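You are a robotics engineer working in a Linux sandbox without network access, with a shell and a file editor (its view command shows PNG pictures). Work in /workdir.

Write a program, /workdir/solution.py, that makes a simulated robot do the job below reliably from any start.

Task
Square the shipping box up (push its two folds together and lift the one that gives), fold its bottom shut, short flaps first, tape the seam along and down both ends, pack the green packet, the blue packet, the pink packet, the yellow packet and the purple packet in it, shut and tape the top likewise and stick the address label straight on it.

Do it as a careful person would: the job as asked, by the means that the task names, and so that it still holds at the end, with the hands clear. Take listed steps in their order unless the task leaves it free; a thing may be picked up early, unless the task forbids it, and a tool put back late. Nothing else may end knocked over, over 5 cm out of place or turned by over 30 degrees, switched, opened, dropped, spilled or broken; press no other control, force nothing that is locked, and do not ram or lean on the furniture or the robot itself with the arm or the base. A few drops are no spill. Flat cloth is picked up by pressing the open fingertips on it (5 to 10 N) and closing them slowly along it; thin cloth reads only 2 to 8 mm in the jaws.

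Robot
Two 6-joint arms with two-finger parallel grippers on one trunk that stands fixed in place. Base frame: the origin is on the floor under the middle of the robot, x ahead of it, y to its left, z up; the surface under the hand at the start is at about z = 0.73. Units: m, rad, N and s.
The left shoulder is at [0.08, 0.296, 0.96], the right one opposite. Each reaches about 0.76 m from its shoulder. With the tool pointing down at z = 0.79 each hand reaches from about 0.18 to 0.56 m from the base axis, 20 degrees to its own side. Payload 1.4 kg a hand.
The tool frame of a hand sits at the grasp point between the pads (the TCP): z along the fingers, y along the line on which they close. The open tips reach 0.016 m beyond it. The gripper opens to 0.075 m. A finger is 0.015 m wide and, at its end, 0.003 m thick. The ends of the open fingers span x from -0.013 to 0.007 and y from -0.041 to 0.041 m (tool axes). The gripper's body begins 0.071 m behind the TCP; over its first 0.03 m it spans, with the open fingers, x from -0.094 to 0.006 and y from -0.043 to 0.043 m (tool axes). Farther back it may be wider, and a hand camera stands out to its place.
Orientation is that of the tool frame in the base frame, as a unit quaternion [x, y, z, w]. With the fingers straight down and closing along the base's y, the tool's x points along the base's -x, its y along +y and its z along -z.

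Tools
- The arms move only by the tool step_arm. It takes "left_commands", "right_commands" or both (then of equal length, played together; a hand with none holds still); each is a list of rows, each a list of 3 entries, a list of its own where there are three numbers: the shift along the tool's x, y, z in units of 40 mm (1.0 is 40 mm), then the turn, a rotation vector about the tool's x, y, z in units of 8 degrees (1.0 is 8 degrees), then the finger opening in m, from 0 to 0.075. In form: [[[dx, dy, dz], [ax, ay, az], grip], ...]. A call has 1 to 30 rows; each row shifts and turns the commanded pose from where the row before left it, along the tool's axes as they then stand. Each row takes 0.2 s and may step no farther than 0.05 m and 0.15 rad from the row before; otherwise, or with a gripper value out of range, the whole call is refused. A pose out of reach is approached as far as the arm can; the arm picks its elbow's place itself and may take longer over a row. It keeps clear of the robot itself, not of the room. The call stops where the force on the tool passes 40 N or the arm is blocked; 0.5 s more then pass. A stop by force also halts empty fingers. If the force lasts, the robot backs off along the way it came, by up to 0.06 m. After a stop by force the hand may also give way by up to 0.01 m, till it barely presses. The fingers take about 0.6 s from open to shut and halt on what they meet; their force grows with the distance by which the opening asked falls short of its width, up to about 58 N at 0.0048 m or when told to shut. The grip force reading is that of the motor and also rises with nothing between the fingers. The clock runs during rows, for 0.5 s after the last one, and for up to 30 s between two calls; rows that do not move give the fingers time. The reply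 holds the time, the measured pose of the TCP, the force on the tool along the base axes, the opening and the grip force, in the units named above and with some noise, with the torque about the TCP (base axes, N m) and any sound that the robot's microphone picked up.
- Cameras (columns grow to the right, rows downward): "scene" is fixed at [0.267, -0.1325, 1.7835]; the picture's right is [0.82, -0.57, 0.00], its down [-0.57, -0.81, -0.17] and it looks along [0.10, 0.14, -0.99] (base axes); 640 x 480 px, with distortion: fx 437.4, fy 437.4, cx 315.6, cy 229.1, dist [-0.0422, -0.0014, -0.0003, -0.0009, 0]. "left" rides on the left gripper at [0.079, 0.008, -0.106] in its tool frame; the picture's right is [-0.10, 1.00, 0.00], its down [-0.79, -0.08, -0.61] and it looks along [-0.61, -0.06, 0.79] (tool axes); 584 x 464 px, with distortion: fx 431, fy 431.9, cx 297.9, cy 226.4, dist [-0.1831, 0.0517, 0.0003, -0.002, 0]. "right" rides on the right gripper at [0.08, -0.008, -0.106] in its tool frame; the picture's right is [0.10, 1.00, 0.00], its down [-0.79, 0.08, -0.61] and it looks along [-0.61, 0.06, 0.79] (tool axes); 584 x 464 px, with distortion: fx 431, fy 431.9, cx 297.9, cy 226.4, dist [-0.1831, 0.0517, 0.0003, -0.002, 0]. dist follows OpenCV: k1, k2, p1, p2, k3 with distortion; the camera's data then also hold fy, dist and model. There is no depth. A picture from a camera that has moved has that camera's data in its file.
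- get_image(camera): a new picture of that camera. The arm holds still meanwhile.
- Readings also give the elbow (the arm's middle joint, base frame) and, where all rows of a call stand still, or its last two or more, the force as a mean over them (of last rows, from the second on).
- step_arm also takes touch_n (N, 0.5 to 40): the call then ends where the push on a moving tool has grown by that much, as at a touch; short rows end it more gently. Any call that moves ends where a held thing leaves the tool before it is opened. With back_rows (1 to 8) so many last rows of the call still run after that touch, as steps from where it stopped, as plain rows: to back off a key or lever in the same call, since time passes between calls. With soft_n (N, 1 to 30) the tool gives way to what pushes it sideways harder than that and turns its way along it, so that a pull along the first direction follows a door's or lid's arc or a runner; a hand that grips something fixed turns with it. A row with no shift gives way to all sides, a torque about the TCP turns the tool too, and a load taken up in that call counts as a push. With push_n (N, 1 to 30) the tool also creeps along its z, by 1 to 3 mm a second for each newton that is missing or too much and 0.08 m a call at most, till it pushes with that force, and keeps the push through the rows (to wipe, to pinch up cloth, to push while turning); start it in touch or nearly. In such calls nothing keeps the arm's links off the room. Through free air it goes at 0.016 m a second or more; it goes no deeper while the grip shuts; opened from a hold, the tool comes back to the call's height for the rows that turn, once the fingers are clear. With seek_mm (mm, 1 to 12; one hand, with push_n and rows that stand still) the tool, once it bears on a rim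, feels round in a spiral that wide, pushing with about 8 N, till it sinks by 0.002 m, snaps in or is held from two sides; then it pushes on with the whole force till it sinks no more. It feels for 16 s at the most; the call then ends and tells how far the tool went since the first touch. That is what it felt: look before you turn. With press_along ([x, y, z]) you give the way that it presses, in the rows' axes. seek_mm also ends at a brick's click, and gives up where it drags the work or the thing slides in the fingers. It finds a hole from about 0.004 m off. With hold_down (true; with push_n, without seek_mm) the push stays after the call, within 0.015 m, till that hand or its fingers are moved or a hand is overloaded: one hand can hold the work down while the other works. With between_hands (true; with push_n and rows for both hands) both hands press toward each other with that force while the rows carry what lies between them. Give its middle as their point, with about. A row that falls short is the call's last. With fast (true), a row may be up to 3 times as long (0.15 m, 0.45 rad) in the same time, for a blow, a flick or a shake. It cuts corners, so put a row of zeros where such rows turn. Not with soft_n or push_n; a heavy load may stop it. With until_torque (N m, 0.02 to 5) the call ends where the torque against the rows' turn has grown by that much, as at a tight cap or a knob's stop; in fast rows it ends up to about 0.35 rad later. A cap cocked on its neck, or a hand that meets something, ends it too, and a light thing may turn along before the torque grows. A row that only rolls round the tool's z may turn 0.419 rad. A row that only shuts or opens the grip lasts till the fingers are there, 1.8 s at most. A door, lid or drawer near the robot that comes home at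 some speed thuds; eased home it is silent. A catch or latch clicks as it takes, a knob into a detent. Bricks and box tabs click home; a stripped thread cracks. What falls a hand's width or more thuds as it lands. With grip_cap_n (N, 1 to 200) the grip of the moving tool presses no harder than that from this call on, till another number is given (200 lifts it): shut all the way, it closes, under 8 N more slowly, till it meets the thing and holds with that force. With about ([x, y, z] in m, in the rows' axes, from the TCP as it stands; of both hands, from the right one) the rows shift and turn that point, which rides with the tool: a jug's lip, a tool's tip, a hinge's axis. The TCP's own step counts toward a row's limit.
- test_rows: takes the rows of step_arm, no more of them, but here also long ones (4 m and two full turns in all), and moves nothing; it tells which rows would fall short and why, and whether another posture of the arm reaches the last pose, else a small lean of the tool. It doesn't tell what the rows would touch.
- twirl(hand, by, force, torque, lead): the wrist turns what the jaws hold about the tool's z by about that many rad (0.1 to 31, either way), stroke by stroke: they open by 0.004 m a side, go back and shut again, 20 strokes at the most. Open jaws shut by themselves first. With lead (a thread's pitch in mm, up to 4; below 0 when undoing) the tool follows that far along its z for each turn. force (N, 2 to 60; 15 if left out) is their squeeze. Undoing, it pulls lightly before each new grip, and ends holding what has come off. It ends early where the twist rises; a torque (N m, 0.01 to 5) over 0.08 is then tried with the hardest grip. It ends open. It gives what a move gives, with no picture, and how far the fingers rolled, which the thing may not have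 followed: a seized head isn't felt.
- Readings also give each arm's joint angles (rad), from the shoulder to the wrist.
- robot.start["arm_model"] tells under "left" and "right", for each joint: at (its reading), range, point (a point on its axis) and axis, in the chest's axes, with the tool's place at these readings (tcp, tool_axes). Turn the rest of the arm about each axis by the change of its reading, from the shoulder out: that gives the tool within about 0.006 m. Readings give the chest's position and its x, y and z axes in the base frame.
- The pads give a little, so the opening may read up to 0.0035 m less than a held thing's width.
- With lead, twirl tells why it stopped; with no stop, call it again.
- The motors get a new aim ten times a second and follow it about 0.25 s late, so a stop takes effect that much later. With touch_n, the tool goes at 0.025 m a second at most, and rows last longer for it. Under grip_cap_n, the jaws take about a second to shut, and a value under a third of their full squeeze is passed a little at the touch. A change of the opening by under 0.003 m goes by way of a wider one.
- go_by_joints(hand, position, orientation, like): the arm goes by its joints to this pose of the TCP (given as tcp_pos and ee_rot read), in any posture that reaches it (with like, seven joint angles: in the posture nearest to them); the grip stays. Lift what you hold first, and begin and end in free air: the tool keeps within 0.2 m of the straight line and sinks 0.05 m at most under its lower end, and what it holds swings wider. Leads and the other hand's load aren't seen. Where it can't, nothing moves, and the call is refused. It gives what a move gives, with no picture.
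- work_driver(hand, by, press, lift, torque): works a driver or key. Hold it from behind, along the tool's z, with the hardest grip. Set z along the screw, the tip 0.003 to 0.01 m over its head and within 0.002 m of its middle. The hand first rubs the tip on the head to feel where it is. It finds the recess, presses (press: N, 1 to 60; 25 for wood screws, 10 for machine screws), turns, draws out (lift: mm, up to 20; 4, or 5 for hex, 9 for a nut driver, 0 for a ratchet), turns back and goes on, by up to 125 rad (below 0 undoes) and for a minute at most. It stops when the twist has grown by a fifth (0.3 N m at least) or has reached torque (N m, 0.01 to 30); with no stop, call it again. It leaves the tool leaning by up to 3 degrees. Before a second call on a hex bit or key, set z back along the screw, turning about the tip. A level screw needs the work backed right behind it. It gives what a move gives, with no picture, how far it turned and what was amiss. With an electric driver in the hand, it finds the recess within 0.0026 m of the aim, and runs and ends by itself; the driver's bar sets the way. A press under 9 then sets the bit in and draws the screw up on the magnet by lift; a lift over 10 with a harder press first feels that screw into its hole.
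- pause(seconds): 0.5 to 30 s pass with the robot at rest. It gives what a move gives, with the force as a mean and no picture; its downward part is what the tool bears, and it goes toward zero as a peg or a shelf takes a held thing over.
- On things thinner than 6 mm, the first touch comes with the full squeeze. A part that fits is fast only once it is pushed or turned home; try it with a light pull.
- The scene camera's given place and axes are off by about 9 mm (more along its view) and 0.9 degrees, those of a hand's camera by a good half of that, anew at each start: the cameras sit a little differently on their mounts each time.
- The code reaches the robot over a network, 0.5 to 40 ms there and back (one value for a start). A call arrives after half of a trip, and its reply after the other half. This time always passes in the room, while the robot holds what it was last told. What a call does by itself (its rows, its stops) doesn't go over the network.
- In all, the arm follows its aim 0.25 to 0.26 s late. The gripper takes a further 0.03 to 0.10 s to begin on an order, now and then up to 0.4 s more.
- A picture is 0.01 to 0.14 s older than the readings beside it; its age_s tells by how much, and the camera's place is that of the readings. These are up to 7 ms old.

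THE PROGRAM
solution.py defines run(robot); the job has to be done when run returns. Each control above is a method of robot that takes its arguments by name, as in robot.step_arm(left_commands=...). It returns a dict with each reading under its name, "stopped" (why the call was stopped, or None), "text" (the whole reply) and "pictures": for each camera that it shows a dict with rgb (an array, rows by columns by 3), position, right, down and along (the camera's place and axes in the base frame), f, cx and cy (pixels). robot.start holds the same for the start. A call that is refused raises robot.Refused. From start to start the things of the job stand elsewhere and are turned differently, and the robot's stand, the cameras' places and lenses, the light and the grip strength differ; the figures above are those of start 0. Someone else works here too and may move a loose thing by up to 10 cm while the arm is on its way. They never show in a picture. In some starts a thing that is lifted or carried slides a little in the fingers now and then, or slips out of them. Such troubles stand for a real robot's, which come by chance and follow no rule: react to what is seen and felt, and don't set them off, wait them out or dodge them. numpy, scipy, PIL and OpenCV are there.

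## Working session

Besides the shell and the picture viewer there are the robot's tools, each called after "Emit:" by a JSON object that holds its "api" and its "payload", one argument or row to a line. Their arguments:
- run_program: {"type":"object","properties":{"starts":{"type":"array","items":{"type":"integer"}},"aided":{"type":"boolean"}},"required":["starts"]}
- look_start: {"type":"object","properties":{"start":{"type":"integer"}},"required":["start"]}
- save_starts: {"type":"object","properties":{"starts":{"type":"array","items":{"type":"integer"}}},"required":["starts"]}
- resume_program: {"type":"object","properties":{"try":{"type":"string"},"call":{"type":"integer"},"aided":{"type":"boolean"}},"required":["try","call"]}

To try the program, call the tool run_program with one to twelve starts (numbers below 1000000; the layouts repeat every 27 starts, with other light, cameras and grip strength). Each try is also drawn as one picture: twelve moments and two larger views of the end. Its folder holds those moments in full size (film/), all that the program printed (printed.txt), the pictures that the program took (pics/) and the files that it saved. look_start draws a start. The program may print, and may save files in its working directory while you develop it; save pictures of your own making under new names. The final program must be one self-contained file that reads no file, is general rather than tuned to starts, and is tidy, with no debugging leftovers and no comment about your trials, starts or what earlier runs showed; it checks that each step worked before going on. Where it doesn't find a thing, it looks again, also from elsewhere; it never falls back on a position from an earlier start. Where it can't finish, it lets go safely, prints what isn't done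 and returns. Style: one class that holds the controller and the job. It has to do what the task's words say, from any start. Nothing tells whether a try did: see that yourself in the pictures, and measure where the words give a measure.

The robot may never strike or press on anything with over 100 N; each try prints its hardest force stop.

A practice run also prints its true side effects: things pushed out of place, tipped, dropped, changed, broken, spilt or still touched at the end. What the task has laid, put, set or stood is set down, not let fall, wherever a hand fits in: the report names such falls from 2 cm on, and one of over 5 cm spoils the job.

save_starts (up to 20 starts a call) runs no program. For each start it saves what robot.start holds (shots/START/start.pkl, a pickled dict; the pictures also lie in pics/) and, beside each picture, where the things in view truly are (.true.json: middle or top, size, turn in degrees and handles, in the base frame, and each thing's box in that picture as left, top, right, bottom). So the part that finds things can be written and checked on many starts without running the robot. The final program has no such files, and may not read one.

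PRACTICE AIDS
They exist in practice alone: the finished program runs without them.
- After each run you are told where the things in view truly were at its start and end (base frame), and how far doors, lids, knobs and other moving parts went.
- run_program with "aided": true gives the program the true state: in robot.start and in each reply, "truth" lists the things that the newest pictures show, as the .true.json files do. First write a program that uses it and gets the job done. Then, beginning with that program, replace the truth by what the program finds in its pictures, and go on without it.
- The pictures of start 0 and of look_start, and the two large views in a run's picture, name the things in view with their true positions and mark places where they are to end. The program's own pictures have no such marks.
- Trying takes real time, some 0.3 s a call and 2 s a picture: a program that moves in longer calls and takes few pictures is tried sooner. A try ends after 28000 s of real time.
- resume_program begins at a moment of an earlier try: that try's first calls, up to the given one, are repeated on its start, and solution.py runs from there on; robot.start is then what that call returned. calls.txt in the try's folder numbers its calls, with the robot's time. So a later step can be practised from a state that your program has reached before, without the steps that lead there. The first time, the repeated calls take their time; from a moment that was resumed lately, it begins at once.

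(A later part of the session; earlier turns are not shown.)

```bash
cd /workdir; cat src/30_calib.py src/40_box.py src/45_square.py src/50_turn.py
```

```text
    # ---------------------------------------------------------------- cameras

    def camera_pose(self, name, q=None):
        place, rot = self.mount[name]
        if name == "scene":
            return place, rot
        tcp, tool = self.pose_at(name, self.joints(name) if q is None else q)
        return tcp + tool @ place, tool @ rot

    def look(self, name):
        """A new picture, with the calibrated place of its camera."""
        place, rot = self.camera_pose(name)
        return dict(name=name, rgb=np.ascontiguousarray(self.robot.get_image(camera=name)["pictures"][name]["rgb"]),
                    place=place, rot=rot, q=None if name == "scene" else self.joints(name))

    def project(self, view, points):
        """Pixels of points; those behind the camera or far outside its lens come out negative."""
        matrix, (k1, k2, p1, p2, _) = self.lens[view["name"]]
        local = (points - view["place"]) @ view["rot"]
        depth = np.maximum(local[..., 2], 1e-3)
        x, y = local[..., 0] / depth, local[..., 1] / depth
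        r2 = x * x + y * y
        gain = 1 + k1 * r2 + k2 * r2 * r2
        u = (x * gain + 2 * p1 * x * y + p2 * (r2 + 2 * x * x)) * matrix[0, 0] + matrix[0, 2]
        v = (y * gain + 2 * p2 * x * y + p1 * (r2 + 2 * y * y)) * matrix[1, 1] + matrix[1, 2]
        return np.where((r2 < 1.5)[..., None], np.stack([u, v], -1), -99.0)

    def undistort(self, view, pixels):
        matrix, dist = self.lens[view["name"]]
        pixels = np.asarray(pixels, float).reshape(-1, 1, 2)
        return cv2.undistortPointsIter(pixels, matrix, dist, None, None, (3, 30, 1e-6))[:, 0]

    def rays(self, view, pixels):
        flat = self.undistort(view, pixels)
        rays = np.c_[flat, np.ones(len(flat))] @ view["rot"].T
        return rays / np.linalg.norm(rays, axis=1)[:, None]

    def on_plane(self, view, pixels, height):
        rays = self.rays(view, pixels)
        return view["place"] + rays * ((height - view["place"][2]) / rays[:, 2:])

    def clear_of_gripper(self, view):
        """Mask of the pixels that the open gripper does not cover."""
        mask = np.full(view["rgb"].shape[:2], 255, np.uint8)
        if view["name"] in HANDS:
            place, rot = self.mount[view["name"]]
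            own = dict(name=view["name"], place=place, rot=rot)
            hulls = [[(x, s * y, z) for x, y, z in ((0.012, 0.033, 0.02), (0.012, 0.048, 0.02), (-0.02, 0.033, 0.02),
                                                   (0.012, 0.062, -0.06), (-0.07, 0.033, -0.07), (0.012, 0.033, -0.07),
                                                   (-0.07, 0.09, -0.07))] for s in (1, -1)]
            for hull in hulls:
                pixels = self.project(own, np.array(hull))
                cv2.fillConvexPoly(mask, cv2.convexHull(pixels[pixels[:, 1] > 0].astype(np.int32)), 0)
            mask[int(0.77 * len(mask)):] = 0
        return mask

    # ---------------------------------------------------------------- calibration

    def find_tracks(self, views):
        """Features seen in three or more views: rows of (view, point, x, y) and a first guess of the points."""
        sift, matcher = cv2.SIFT_create(1500, contrastThreshold=0.012, enable_precise_upscale=True), cv2.BFMatcher()
        found = []
        for view in views:
            grey = cv2.cvtColor(view["rgb"], cv2.COLOR_RGB2GRAY)
            keys, codes = sift.detectAndCompute(grey, self.clear_of_gripper(view))
            found.append((self.undistort(view, [key.pt for key in keys]), np.sqrt(codes / codes.sum(1)[:, None])))
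        parent = {}

        def root(node):
            while parent.setdefault(node, node) != node:
                node = parent[node]
            return node

        for i, (flat_i, codes_i) in enumerate(found):
            for k, (flat_k, codes_k) in enumerate(found[:i]):
                pairs = np.array([(a.queryIdx, a.trainIdx) for a, b in matcher.knnMatch(codes_i, codes_k, k=2)
                                  if a.distance < 0.75 * b.distance])
                if len(pairs) < 10:
                    continue
                good = cv2.findEssentialMat(flat_i[pairs[:, 0]], flat_k[pairs[:, 1]], np.eye(3), cv2.RANSAC, 0.999, 0.0025)[1]
                if good is not None and good.sum() >= 10:
                    for a, b in pairs[good[:, 0] > 0]:
                        parent[root((i, a))] = root((k, b))
        groups = {}
        for node in list(parent):
            groups.setdefault(root(node), []).append(node)
        rows, points = [], []
        for group in groups.values():
            if len(group) < 3 or len({i for i, _ in group}) < len(group):
                continue
            rays = np.array([unit(views[i]["rot"] @ np.r_[found[i][0][a], 1]) for i, a in group])
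            eyes = np.array([views[i]["place"] for i, _ in group])
            across = np.eye(3) - rays[:, :, None] * rays[:, None]
            if np.linalg.eigvalsh(across.sum(0))[0] < 0.03:
                continue
            point = np.linalg.solve(across.sum(0), np.einsum("nij,nj->i", across, eyes))
            agree = np.sum((point - eyes) * rays, 1) / np.linalg.norm(point - eyes, axis=1)
            if 0.65 < point[2] < 1.15 and agree.min() > np.cos(0.14):
                rows += [(i, len(points), *found[i][0][a]) for i, a in group]
                points.append(point)
        return np.array(rows), np.array(points)

    def adjust(self, views, rows, points):
        """Bundle adjustment for the joints' offsets and the cameras' mounts. Returns good features per view."""
        count = len(views)
        cam, pt, seen = rows[:, 0].astype(int), rows[:, 1].astype(int), rows[:, 2:]
        places, rots = np.array([v["place"] for v in views]), np.array([v["rot"] for v in views])
        given = dict(self.mount)
        slot = {"left": 6 * count, "right": 6 * count + 12, "scene": 6 * count + 24}
        arm_spread = np.r_[np.radians([1.5, 0.7, 0.7, 2.5, 2.5, 3.0]), 0.004, 0.004, 0.007, np.radians([0.35] * 3)]
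        spread = np.r_[arm_spread, arm_spread, [0.01] * 3, np.radians([0.8] * 3)]
        unknown = np.zeros(30)
        for i in range(30):
            arm = points[pt] - places[cam]
            local = np.einsum("nji,nj->ni", rots[cam], arm)
            error = (local[:, :2] / local[:, 2:] - seen) * 430
            lens = np.zeros((len(local), 2, 3))
            lens[:, 0, 0] = lens[:, 1, 1] = 430 / local[:, 2]
            lens[:, :, 2] = -430 * local[:, :2] / local[:, 2:] ** 2
            by_point = lens @ rots[cam].transpose(0, 2, 1)
            by_cam = np.concatenate([-by_point, by_point @ skew(arm)], 2)
            size = np.linalg.norm(error, axis=1)
            scale = max(0.5, 20 * 0.78 ** i)
            weight = (1 / (1 + (size / scale) ** 2) / scale ** 2)[:, None, None]
            normal, slope = np.zeros((6 * count + 30, 6 * count + 30)), np.zeros(6 * count + 30)
            point_normal, point_slope = np.tile(np.eye(3) * 100, (len(points), 1, 1)), np.zeros((len(points), 3))
            np.add.at(point_normal, pt, weight * by_point.transpose(0, 2, 1) @ by_point)
            np.add.at(point_slope, pt, np.einsum("nij,ni->nj", by_point * weight, error))
            link = np.zeros((count + 5, len(points), 6, 3))
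            link[cam, pt] = weight * by_cam.transpose(0, 2, 1) @ by_point
            for k, view in enumerate(views):
                name, own = view["name"], slice(6 * k, 6 * k + 6)
                jac = (by_cam * np.sqrt(weight))[cam == k].reshape(-1, 6)
                normal[own, own] += jac.T @ jac
                slope[own] += jac.T @ (error * np.sqrt(weight[:, 0]))[cam == k].ravel()
                place, rot = self.camera_pose(name, view["q"])
                jac = np.zeros((6, len(slope)))
                jac[:, own] = np.eye(6)
                if name == "scene":
                    jac[:, slot[name]:] = -np.eye(6)
                    trust = np.full(6, 1e4)
                else:
                    _, tool, pivots, spins = self.forward(name, self.true_joints(name, view["q"]))
                    jac[:, slot[name]:slot[name] + 6] = -np.vstack([cross(spins, place - pivots).T, spins.T])
                    jac[:, slot[name] + 6:slot[name] + 12] = -np.kron(np.eye(2), tool)
                    trust = 1 / np.r_[[0.0007] * 3, np.radians([0.12] * 3)]
                jac *= trust[:, None]
                normal += jac.T @ jac
                slope += jac.T @ (np.r_[places[k] - place, turn_of(rots[k] @ rot.T)] * trust)
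            normal[-30:, -30:] += np.diag(spread ** -2.0)
            slope[-30:] += unknown / spread ** 2
            inverse = np.linalg.inv(point_normal)
            reduced = (link @ inverse).transpose(0, 2, 1, 3).reshape(len(slope), -1)
            link = link.transpose(0, 2, 1, 3).reshape(len(slope), -1)
            step = -np.linalg.solve(normal - reduced @ link.T, slope - reduced @ point_slope.ravel())
            points = points - np.einsum("nij,nj->ni", inverse, point_slope + (link.T @ step).reshape(-1, 3))
            moves = step[:-30].reshape(-1, 6)
            places, rots = places + moves[:, :3], Rotation.from_rotvec(moves[:, 3:]).as_matrix() @ rots
            unknown += step[-30:]
            self.offset = {"left": unknown[:6].copy(), "right": unknown[12:18].copy()}
            for name, change in (("left", unknown[6:12]), ("right", unknown[18:24]), ("scene", unknown[24:])):
                self.mount[name] = (given[name][0] + change[:3], turn(change[3:]) @ given[name][1])
        for view, place, rot in zip(views, places, rots):
            view["place"], view["rot"] = place, rot
        return np.bincount(cam[size < 1.5], minlength=count)

    def calibrate(self):
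        """Look at the table from many postures and work out where the hands and the cameras truly are."""
        self.swing(left=PARK, right=PARK)
        views = [self.look("scene")]
        for hand in HANDS:
            for q in TOUR - np.eye(6)[0] * (0.3 if hand == "left" else 0.0):
                self.swing(**{hand: q})
                views.append(self.look(hand))
            self.swing(**{hand: PARK})
        self.adjust(views, *self.find_tracks(views))
        return views

    def shift_frame(self, rot, shift, views=()):
        """Restate the arms, the scene camera and the views in a frame moved by rot and shift."""
        self.base = (rot @ self.base[0], rot @ self.base[1] + shift)
        self.mount["scene"] = (rot @ self.mount["scene"][0] + shift, rot @ self.mount["scene"][1])
        for view in views:
            view["place"], view["rot"] = rot @ view["place"] + shift, rot @ view["rot"]


    # ---------------------------------------------------------------- the box's shape

    @staticmethod
    def panels(box):
        """Blocks of the four walls, the bottom's flaps and the top's. Axes: along the crease, away from it, outward."""
        lean = np.array([-np.cos(np.radians(box.skew)), np.sin(np.radians(box.skew)), 0])
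        side = np.array([lean[1], -lean[0], 0])
        along, outward = np.array([lean, -lean, X, -X]), np.array([side, -side, -Y, Y])
        middle = np.array([X * LENGTH, -X * LENGTH, -lean * WIDTH, lean * WIDTH]) / 2 + outward * CARD / 2
        span = np.array([WIDTH, WIDTH, LENGTH, LENGTH]) / 2
        blocks = [(middle[i], np.column_stack([along[i], Z, outward[i]]), (span[i], HALF_HEIGHT[i], CARD / 2)) for i in range(4)]
        for end, up in enumerate((-Z, Z)):
            for i, angle in enumerate(np.radians(box.flaps[end])):
                away, face = up * np.cos(angle) - outward[i] * np.sin(angle), outward[i] * np.cos(angle) + up * np.sin(angle)
                blocks.append((middle[i] + up * HALF_HEIGHT[i] + away * FLAP / 2, np.column_stack([along[i], away, face]),
                               (span[i] - 0.003, FLAP / 2, CARD / 2)))
        return [(box.centre + box.rot @ centre, box.rot @ rot, np.array(half)) for centre, rot, half in blocks]

    # ---------------------------------------------------------------- squaring

    @staticmethod
    def flat_frame(box):
        """The point on the table under the flat box's left fold, and axes that run ahead, to the left and up."""
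        frame = about(Z, heading(box.rot[:, 0]) - 90)
        return np.r_[box.centre[:2], TABLE] + frame @ Y * (LENGTH + WIDTH) / 2, frame

    def slide_flat(self, origin, frame):
        """Press on the flat box with both hands and draw it over the table."""
        start = self.flat_frame(self.box)
        routes = {}
        for hand, y in (("left", -0.04), ("right", -0.25)):
            def route(*angles):
                return [touch(o + f @ [-0.03, y, z], f @ leaning(*angles), 0.0, -Z * push) for (o, f), z, push in (
                    (start, 0.04, 0), (start, 0.018, 0), (start, 0.009, 3), ((origin, frame), 0.009, 3), ((origin, frame), 0.04, 0))]
            choice = self.choose(hand, route, [0, -20, -40], [40, 30, 40], first=[15, 0 if hand == "left" else 20, 0])
            self.travel(hand, choice.path[0], 0.0)
            routes[hand] = choice.route
        for k, speed in ((1, 0.08), (2, 0.02), (3, 0.05), (4, 0.06)):
            self.move(speed, **{hand: route[k] for hand, route in routes.items()})

    def tips(self, hand):
        place, rot = self.pose(hand)
        return place + rot[:, 2] * 0.015

    def span(self):
        return np.linalg.norm(self.tips("left") - self.tips("right"))

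    @staticmethod
    def fold_ways(frame, left, right, force, skew=0.0, down=0.0):
        """Waypoints for shut fingertips on the two folds, pushing them together."""
        push = unit(left - right) * force
        opened = np.clip((skew - 20) / 100, 0, 1.1)
        return dict(left=touch(left, frame @ leaning(10, -27 - 13 * opened, 15), 0.0, -push - Z * down),
                    right=touch(right, frame @ leaning(24 - 4 * opened, 29 + opened, -18), 0.0, push - Z * down))

    def move_both(self, speed, steps):
        return self.move(speed, **{hand: [step[hand] for step in steps] for hand in HANDS})

    def square_once(self, height, spot):
        """Push the folds together, lift them till the walls give, and open the box beyond square. False if it stayed flat."""
        origin, frame = self.flat_frame(self.box)

        def flat(out, lifts, force=0.0, down=0.0):
            return self.fold_ways(frame, origin + frame @ [0.0, out, lifts[0]],
                                  origin + frame @ [0.0, -LENGTH - WIDTH - out, lifts[1]], force, 0, down)

        def arc(skew, tilt, force, out=0.0):
            long = LENGTH * np.array([0, np.cos(np.radians(tilt)), np.sin(np.radians(tilt))])
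            short = WIDTH * np.array([0, -np.cos(np.radians(skew - tilt)), np.sin(np.radians(skew - tilt))])
            share = np.clip((skew - 30) / 60, 0, 1)
            hinge = origin + frame @ [0.0, -LENGTH, 0.0045] + share * np.r_[spot - (origin - frame[:, 1] * LENGTH / 2)[:2], 0]
            apart = unit(long - short) * out
            return self.fold_ways(frame, hinge + frame @ (long + apart * [1, 1, 0]), hinge + frame @ (short - apart), force, skew)

        for hand, way in flat(0.012, (0.03, 0.03)).items():
            self.travel(hand, self.posture(hand, *way[:2]), 0.0)
        self.move_both(0.02, [flat(0.012, (0.002, 0.002), down=2)])
        level = np.array([self.tips(hand)[2] for hand in HANDS]) - TABLE + [0.0, height]
        self.move_both(0.02, [flat(0.012, level + 0.001), flat(0.003, level, 1), flat(0.003, level, 5)])
        self.say('level', level, [self.tips(hand)[2] - TABLE for hand in HANDS], self.span())
        if self.span() > 0.395:
            self.move_both(0.04, [flat(0.003, level + [0.03, 0.026], 7)])
        if self.span() > 0.395:
            self.move_both(0.1, [flat(0.003, level + [0.03, 0.026], 12)])
            before = self.span()
            self.move_both(0.1, [flat(0.003, level + [0.03, 0.026], 27)] * 2); true_box(self, ())
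            self.move_both(0.05, [arc(27, 11, 22), arc(38, 14, 11)]); true_box(self, ())
            self.say('span', before, self.span())
            if 0.33 < self.span() < before - 0.008:
                self.move_both(0.09, [arc(55, 16, 6), arc(75, 19, 4), arc(95, 23, 3), arc(115, 28, 3), arc(135, 33, 4)]); true_box(self, ())
                self.state = self.robot.pause(seconds=8); true_box(self, ())
                away = arc(88, 0.7, 0, 0.035)
                self.move_both(0.09, [arc(120, 26, 2), arc(108, 17, 1.5), arc(96, 6, 1), arc(90, 0.7, 0.3), away,
                                      {hand: way._replace(place=way.place + Z * 0.02) for hand, way in away.items()}])
                return True
            if self.span() > 0.33:
                self.move_both(0.06, [flat(0.003, level + 0.01, 5), flat(0.003, level + 0.001, 2), flat(0.014, level + 0.003)])
        self.move_both(0.08, [flat(0.014, (0.04, 0.04))])
        return False

    # ---------------------------------------------------------------- turning the box

    def set_on_table(self, box, lift=0.0):
        """The same box with its lowest corner on the table, or so far above it."""
        lowest = min(centre[2] - np.abs(rot[2]) @ half for centre, rot, half in self.panels(box))
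        return box._replace(centre=box.centre + Z * (TABLE + lift - lowest))

    def side_for(self, hand, pair):
        """Of two facing walls or flaps, the one on that hand's side."""
        return max(pair, key=lambda index: SIDE[hand] * self.panels(self.box)[index][0][1])

    def plan_turn(self, pair, spot, swing, roll, driver, raised=0.0, spins=(-180, 180)):
        """Routes that hold the box between two walls as in a lathe, roll it, swing it round and set it down at a spot.

        The driver's open fingertips roll it; the other hand's shut fingers are a pivot.
        """
        box = self.box
        axis = self.panels(box)[self.side_for("left", pair)][1][:, 2]
        shares = np.r_[0, 0, np.linspace(0, 1, 7), 1, 1]
        lifts = np.r_[0, 0, [0.03] * 7, 0, 0]
        outs = np.r_[0.025, [0] * 9, 0.025]
        states = [self.set_on_table(box._replace(centre=box.centre + (np.r_[spot, 0] - box.centre) * share,
                                                 rot=about(Z, swing * share) @ about(axis, roll * share) @ box.rot), up)
                  for share, up in zip(shares, lifts)]
        scenes = [self.blocks(state) for state in states]

        def grips(hand):
            for state, share, out in zip(states, shares, outs):
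                centre, rot, _ = self.panels(state)[self.side_for(hand, pair)]
                yield centre + rot[:, 2] * (CARD / 2 + out) + rot[:, 1] * raised, rot, share

        def drive(held, spin, *leans):
            return [touch(point, rot @ about(Z, spin) @ about(Y, 180 + np.interp(share, [0, 1], leans)), OPEN)
                    for point, rot, share in held]

        def pivot(held, spin, across, down):
            return [touch(point, about(Z, heading(-rot[:, 2]) + across) @ about(Y, 90 + down) @ about(Z, spin), 0.0)
                    for point, rot, _ in held]

        return states, {
            driver: self.choose(driver, partial(drive, list(grips(driver))), [spins[0], -42, -42], [spins[1], 42, 42], scenes),
            OTHER[driver]: self.choose(OTHER[driver], partial(pivot, list(grips(OTHER[driver]))), [-110, -35, 0], [110, 35, 40],
                                       scenes)}

    def turn_box(self, states, choices, squeeze=7.0):
        routes = {hand: choice.route for hand, choice in choices.items()}
        for hand, choice in choices.items():
            self.travel(hand, choice.path[0], choice.route[0].opening)
        pressed = {hand: [way._replace(push=unit(far.place + far.rot[:, 2] * 0.015 - way.place - way.rot[:, 2] * 0.015) * squeeze)
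                          for way, far in zip(routes[hand], routes[OTHER[hand]])] for hand in HANDS}
        self.move(0.04, **{hand: [routes[hand][1], pressed[hand][1]] for hand in HANDS}); slips(self)
        for part in (slice(2, 3), slice(3, 5), slice(5, 7), slice(7, 9), slice(9, 10)):
            self.move(0.08, **{hand: route[part] for hand, route in pressed.items()}); slips(self)
        self.move(0.05, **{hand: route[-2:] for hand, route in routes.items()})
        self.box = states[-1]

    def steer_box(self, spot, swing):
        """Pinch an upright long flap and slide the box to a spot, swinging it round."""
        box = self.box
        states = [box._replace(centre=box.centre + np.r_[spot - box.centre[:2], 0] * share, rot=about(Z, swing * share) @ box.rot)
                  for share in np.r_[0, np.linspace(0, 1, 5), 1]]

        def route(index, spin, along, lean):
            ways = []
            for state, depth in zip(states, [-0.025] + [0.02] * 5 + [-0.025]):
                centre, rot, _ = self.panels(state)[4 + 4 * self.upper_end() + index]
                tool = axes(-rot[:, 1], rot[:, 2] * spin) @ about(Y, lean)
                ways.append(touch(centre + rot @ [along, FLAP / 2 - depth, 0], tool, 0.04))
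            return ways

        scenes = [self.blocks(state) for state in states]
        hand, choice = max(((hand, self.choose(hand, partial(route, index, spin), [-0.08, -60], [0.08, 60], scenes, tries=50))
                            for hand in HANDS for index in (2, 3) for spin in (1, -1)), key=lambda found: found[1].score)
        self.say("steer", hand, choice.score, choice.values)
        self.travel(hand, choice.path[0], 0.04)
        self.move(0.07, **{hand: choice.route[1]})
        self.fingers(4, **{hand: 0.0})
        self.move(0.1, wait=1, **{hand: [way._replace(opening=0.0) for way in choice.route[2:-1]]})
        self.fingers(3, **{hand: 0.04})
        self.move(0.1, **{hand: choice.route[-1]})
        self.box = states[-1]
```

```bash
cd /workdir; cat src/55_flaps.py src/60_gun.py src/65_tape.py
```

```text
    # ---------------------------------------------------------------- flaps

    def upper_end(self):
        return int(self.box.rot[2, 2] > 0)

    def seam(self):
        """The middle of the box's upper face, and axes along the seam (away and to the left), across it and up."""
        along = self.box.rot[:, 0] * np.sign(self.box.rot[:, 0] @ [1, 1, 0])
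        return self.box.centre + Z * (HALF_HEIGHT[2] + CARD / 2), about(Z, heading(along))

    def with_flaps(self, angles):
        """The box with some of its upper flaps (index -> angle) set anew."""
        flaps = self.box.flaps.astype(float)
        for index, angle in angles.items():
            flaps[self.upper_end(), index] = angle
        return self.box._replace(flaps=flaps)

    def fold_tracks(self, pair, onward):
        """States of the box as two facing flaps fold together, and for each hand the point of its flap and the push on it.

        The pushes cancel. They trail the flaps' turn, so that the flap that stands more upright bears the greater moment.
        """
        angles = (0, 0, 14, 30, 48, *onward)
        states = [self.with_flaps(dict.fromkeys(pair, angle)) for angle in angles]
        tracks = {hand: [] for hand in HANDS}
        for k, (state, angle) in enumerate(zip(states, angles)):
            for hand in HANDS:
                centre, rot, half = self.panels(state)[4 + 4 * self.upper_end() + self.side_for(hand, pair)]
                push = rot @ [0, np.interp(angle, [0, 30, 60, 100], [0.1, 0.5, 0.5, 0.0]), -1] * np.interp(angle, *CREASE)
                tracks[hand].append((centre + rot @ [0, REACH - FLAP / 2, 0.003 if k else 0.025], push * 2 * half[0] / REACH))
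        return states, tracks

    def plan_fold(self, hand, pair, states, track, others=None):
        """A route on which the shut fingertips follow a track on their flap."""
        outward = self.panels(self.box)[self.side_for(hand, pair)][1][:, 2]
        along = cross(Z, outward)
        angles = np.array([state.flaps[self.upper_end(), self.side_for(hand, pair)] for state in states])

        def route(spin, twist, *leans):
            ways = []
            for (point, push), share in zip(track, angles / angles[-1]):
                inward, sideways = np.array(leans[:2]) * (1 - share) + np.array(leans[2:]) * share
                tool = about(outward, sideways) @ about(along, inward) @ axes(-Z, along) @ about(Z, spin + twist * share)
                ways.append(touch(point, tool, 0.0, push))
            return ways

        return self.choose(hand, route, [-200, -40, 40, -45, -20, -60], [200, 40, 70, 45, 60, 60],
                           [self.blocks(state) for state in states], others, tries=800)

    def fold_short(self, deepest=140, hold=8):
        """Fold both short flaps and hold them overbent till they stay."""
        states, tracks = self.fold_tracks((0, 1), (72, 92, (92 + deepest) / 2, deepest))
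        right = self.plan_fold("right", (0, 1), states, tracks["right"])
        left = self.plan_fold("left", (0, 1), states, tracks["left"], [self.body("right", q, 0.0) for q in right.path])
        self.last = dict(left=left.route, right=right.route)
        self.say("short", left.score, left.values, right.score, right.values)
        self.travel("left", left.path[0], 0.0)
        self.travel("right", right.path[0], 0.0)
        for part in (slice(1, 5), slice(5, None)):
            self.move(0.07, left=left.route[part], right=right.route[part]); true_box(self, ())
        self.state = self.robot.pause(seconds=hold); true_box(self, ())
        self.move(0.1, **{hand: [way._replace(push=np.zeros(3)) for way in choice.route[-2:3:-1]]
                          for hand, choice in (("left", left), ("right", right))}); true_box(self, ())

    def astride(self, point, slant, pitch, push=np.zeros(3), opening=OPEN):
        """The right hand with its right fingertip on a point and the other toward the far side of the seam."""
        tool = self.seam()[1] @ about(Z, slant) @ about(Y, 90 + pitch)
        return touch(point + tool[:, 1] * opening / 2, tool, opening, push)

    def fold_long(self):
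        """Fold both long flaps and leave the right hand's fingers spread on the two, clear of the tape's start."""
        states, tracks = self.fold_tracks((2, 3), (68, 90, 90))
        along = self.seam()[1][:, 0]
        shares = [state.flaps[self.upper_end(), self.side_for("right", (2, 3))] / 90 for state in states]
        openings = [0.0] * (len(states) - 1) + [OPEN]

        def route(shift, slant, pitch, first_slant, first_pitch):
            return [self.astride(point + along * shift, np.interp(share, [0, 1], [first_slant, slant]),
                                 np.interp(share, [0, 1], [first_pitch, pitch]), push, opening)
                    for (point, push), share, opening in zip(tracks["right"], shares, openings)]

        right = self.choose("right", route, [0.0, 30, 42, 55, 10], [0.09, 52, 80, 90, 25], [self.blocks(state) for state in states],
                            [None] * (len(states) - 1) + [self.gun_sweep(slice(5))], tries=500)
        left = self.plan_fold("left", (2, 3), states, [(point + along * right.values[0], push) for point, push in tracks["left"]],
                              [self.body("right", q, opening) for q, opening in zip(right.path, openings)])
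        self.say("long", left.score, left.values, right.score, right.values)
        self.travel("right", right.path[0], 0.0)
        self.travel("left", left.path[0], 0.0)
        for part in (slice(1, 3), slice(3, 5), slice(5, 7)):
            self.move(0.06, left=left.route[part], right=right.route[part]); true_box(self, ())
        shut, spread = right.route[-2:]
        self.move(0.06, wait=5, right=[shut._replace(place=shut.place + (spread.place - shut.place) * share, opening=OPEN * share)
                                       for share in (0.25, 0.5, 0.75, 1.0)]); true_box(self, ())
        off = left.route[-1]._replace(push=np.zeros(3))
        self.move(0.06, left=[off, off._replace(place=off.place - off.rot[:, 2] * 0.02 + Z * 0.01)], right=spread._replace(push=-12 * Z))
        true_box(self, ())

    # ---------------------------------------------------------------- the tape gun

    @staticmethod
    def gun_blocks(centre, rot):
        return [(centre + rot @ middle, rot, np.array(half)) for middle, half in GUN_PARTS]

    def set_gun(self, centre, rot):
        self.gun = (centre, rot)
        self.things["gun"] = self.gun_blocks(centre, rot)

    @staticmethod
    def gun_grasp(lean, backward):
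        """The TCP and the tool's axes in the gun's frame."""
        return touch(HANDLE, leaning(lean, 0, 180 * backward))[:2]

    def set_held(self, held):
        """Note how the left hand holds the gun."""
        self.held = held
        ring = np.array([(np.cos(a), np.sin(a), 0) for a in np.arange(0, 6.28, 0.524)])
        outline = np.vstack([ROLL + ring * ROLL_RADIUS, [(0.1, -0.05, 0), (0.127, -0.026, 0), (-0.02, -0.035, 0)]])
        points = np.vstack([outline + Z * GUN_HEIGHT, outline - Z * GUN_HEIGHT])
        want = np.minimum(BERTH, 0.06 * np.linalg.norm((points - ROLLER)[:, :2], axis=1))
        balls = np.vstack([np.c_[points, 0 * want, want], [(*ROLLER + Z * z, ROLLER_RADIUS, 0) for z in (-0.018, 0.018)],
                           [(u, -0.0175, 0, 0.016, 0.01) for u in (-0.14, -0.11, -0.08)]])
        balls[:, :3] = (balls[:, :3] - held[0]) @ held[1]
        self.cargo["left"] = balls
        self.load["left"] = (GUN_MASS, (GUN_BALANCE - held[0]) @ held[1])

    def gun_way(self, place, rot, point=np.zeros(3), push=np.zeros(3)):
        """The waypoint that brings a point of the held gun to a place, pushing there."""
        arm = rot @ (point - self.held[0])
        return Way(place - arm, rot @ self.held[1], None, np.r_[push, np.cross(arm, push)])

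    def gun_pose(self):
        place, tool = self.pose("left")
        rot = tool @ self.held[1].T
        return place - rot @ self.held[0], rot

    def grasp_route(self, centre, rot, lean, backward):
        place, tool = self.gun_grasp(lean, backward)
        return [Way(centre + rot @ place + Z * height, rot @ tool, 0.05) for height in (0.07, 0.0)]

    def take_gun(self, lean, backward):
        centre, rot = self.gun
        over, down = self.grasp_route(centre, rot, lean, backward)
        self.travel("left", self.posture("left", *over[:2]), 0.05)
        self.move(0.08, left=down)
        self.fingers(5, left=0.0)
        place, tool = self.pose("left")
        held = rot.T @ (place - centre)
        held[1] = HANDLE[1]
        self.set_held((held, axes(rot.T @ tool[:, 2] * [1, 0, 1], -Y if backward else Y)))
        del self.things["gun"]
        self.move(0.05, left=self.gun_way(centre + Z * 0.05, rot))

    def lay_gun(self, centre, rot):
        over = self.gun_way(centre + Z * 0.05, rot)
        self.travel("left", self.posture("left", *over[:2]), speed=0.15)
        self.move(0.06, left=self.gun_way(centre + Z * 0.012, rot))
        self.move(0.02, left=self.gun_way(centre - Z * 0.002, rot))
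        centre, rot = self.gun_pose()
        self.load["left"], self.cargo["left"] = None, np.zeros((0, 5))
        self.fingers(2, left=0.0)
        self.fingers(4, left=0.05)
        place, tool = self.target("left")
        self.move(0.08, left=Way(place + Z * 0.07, tool))
        self.set_gun(np.r_[centre[:2], TABLE + GUN_HEIGHT], about(Z, heading(rot[:, 0])))

    def park_gun(self, left_of):
        """Move the gun to a place to the left of the work where it can be taken either way round."""
        self.gun_home = home, home_rot = self.gun
        nearest = (home + home_rot @ [-0.155, 0, 0])[0] - 0.01
        outline = np.array([(-0.155, -0.03, 0), (-0.02, -0.05, 0), (-0.02, 0.06, 0), (0.09, 0.06, 0), (0.153, -0.063, 0)])

        def pose(x, y, yaw):
            rot = about(Z, yaw)
            corners = outline @ rot.T
            return np.array([nearest + x - corners[:, 0].min(), left_of + y - corners[:, 1].min(), home[2]]), rot

        def route(lean, *rest):
            return (self.grasp_route(home, home_rot, lean, False) + self.grasp_route(*pose(*rest), lean, False)
                    + self.grasp_route(*pose(*rest), BACKWARD_LEAN, True))

        choice = self.choose("left", route, [0, -0.05, 0, -100], [45, 0.06, 0.08, -10], [self.blocks(but=["gun"])] * 6,
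                             first=[20, 0.02, 0, -30], tries=400)
        self.say("park", choice.score, choice.values)
        self.gun_lean, self.gun_rest = choice.values[0], pose(*choice.values[1:])
        self.take_gun(self.gun_lean, False)
        self.lay_gun(*self.gun_rest)

    # ---------------------------------------------------------------- taping

    def roller_way(self, along, height, tilt, normal=0.0, force=0.0):
        """The gun, nose down and tilted, with its roller on a point of the box; the surface's normal is turned from upright."""
        middle, frame = self.seam()
        outward = frame @ about(Y, normal) @ Z
        rot = frame @ about(Y, -tilt) @ np.column_stack([-Z, -X, Y])
        return self.gun_way(middle + frame @ [along, 0, height] + outward * ROLLER_RADIUS, rot, ROLLER, -outward * force)

    def tape_route(self):
        """The gun's poses from the near wall over the top to the far wall, the cut and the way back."""
        return [self.roller_way(*place) for place in (
            (-END - 0.025, -TAIL, 0, -90), (-END, -TAIL, 0, -90), (-END, 0.008, 0, -90), (-END + 0.03, 0, 0), (-0.06, 0, 0),
            (0, 0, -10), (0.06, 0, -25), (0.085, 0, LAST_TILT), (END + 0.015, 0, LAST_TILT), (END, -TAIL, LAST_TILT, 90),
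            (END + 0.02, -TAIL, CUT_TILT, 90), (END + 0.02, 0.015, CUT_TILT, 90))]

    def gun_sweep(self, part):
        """The balls that the left arm and the gun fill on a part of the taping route."""
        kept = self.held, self.load["left"], self.cargo["left"]
        self.set_held(self.gun_grasp(BACKWARD_LEAN, True))
        balls = np.vstack([self.body("left", self.inverse("left", *way[:2]), 0.022) for way in self.tape_route()[part]])
        self.held, self.load["left"], self.cargo["left"] = kept
        return balls

    def roller(self):
        """Where the roller's axle is, along the seam, across it and above it."""
        (middle, frame), (centre, rot) = self.seam(), self.gun_pose()
        return (centre + rot @ ROLLER - middle) @ frame

    def tape_seam(self):
        """Roll the tape up the near wall, along the seam and down the far wall, and cut it. The right hand holds the box."""
        way, (middle, frame) = self.roller_way, self.seam()

        def roll(*ways, speed=0.05):
            self.move(speed, left=list(ways)); where(self)
            return str(self.state.get("heard"))

        def aside(along, *angles):
            return [self.astride(middle + frame @ [along, -0.062, height], *angles, -Z * push, 0.0) for height, push in ((0.025, 0), (0.002, 12))]

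        hold = self.choose("right", aside, [-0.04, 40, 30], [0.03, 110, 70], others=[self.gun_sweep(slice(4, None))] * 2)
        self.say("hold", hold.score, hold.values)
        self.travel("left", self.posture("left", *self.tape_route()[0][:2]), speed=0.15)
        roll(way(-END, -TAIL, 0, -90), way(-END, -TAIL, 0, -90, WALL_PRESS), speed=0.03)
        roll(way(-END, -0.01, 0, -90, WALL_PRESS), way(-END, 0.008, 0, -90, 2.5), speed=0.04)
        if self.roller()[0] < -END:
            raise Setback("the roller didn't get onto the box")
        roll(way(-END + 0.03, 0, 0, 0, TOP_PRESS), way(-0.06, 0, 0, 0, TOP_PRESS))
        place, tool = self.target("right")
        self.move(0.12, right=[Way(place, tool), Way(place + Z * 0.02, tool)] + hold.route)
        roll(way(0, 0, -10, 0, TOP_PRESS), way(0.06, 0, -25, 0, TOP_PRESS), way(0.085, 0, LAST_TILT, 0, TOP_PRESS))
        lead = self.roller()[0] - 0.085
        roll(way(END - lead, 0, LAST_TILT, 0, TOP_PRESS), way(END + 0.012 - lead, 0, LAST_TILT, 0, 4.5), speed=0.04)
        if self.roller()[2] > 0.003:
            raise Setback("the roller didn't get over the far edge")
        roll(way(END, -0.02, LAST_TILT, 90), way(END, -0.02, LAST_TILT, 90, WALL_PRESS), way(END, -TAIL, LAST_TILT, 90, WALL_PRESS), speed=0.04)
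        roll(way(END, -TAIL, CUT_TILT, 90, 2.0), speed=0.04)
        roll(*self.tape_route()[-2:], speed=0.08)
        self.move(0.12, right=[hold.route[1]._replace(push=np.zeros(3)), hold.route[0]])
```

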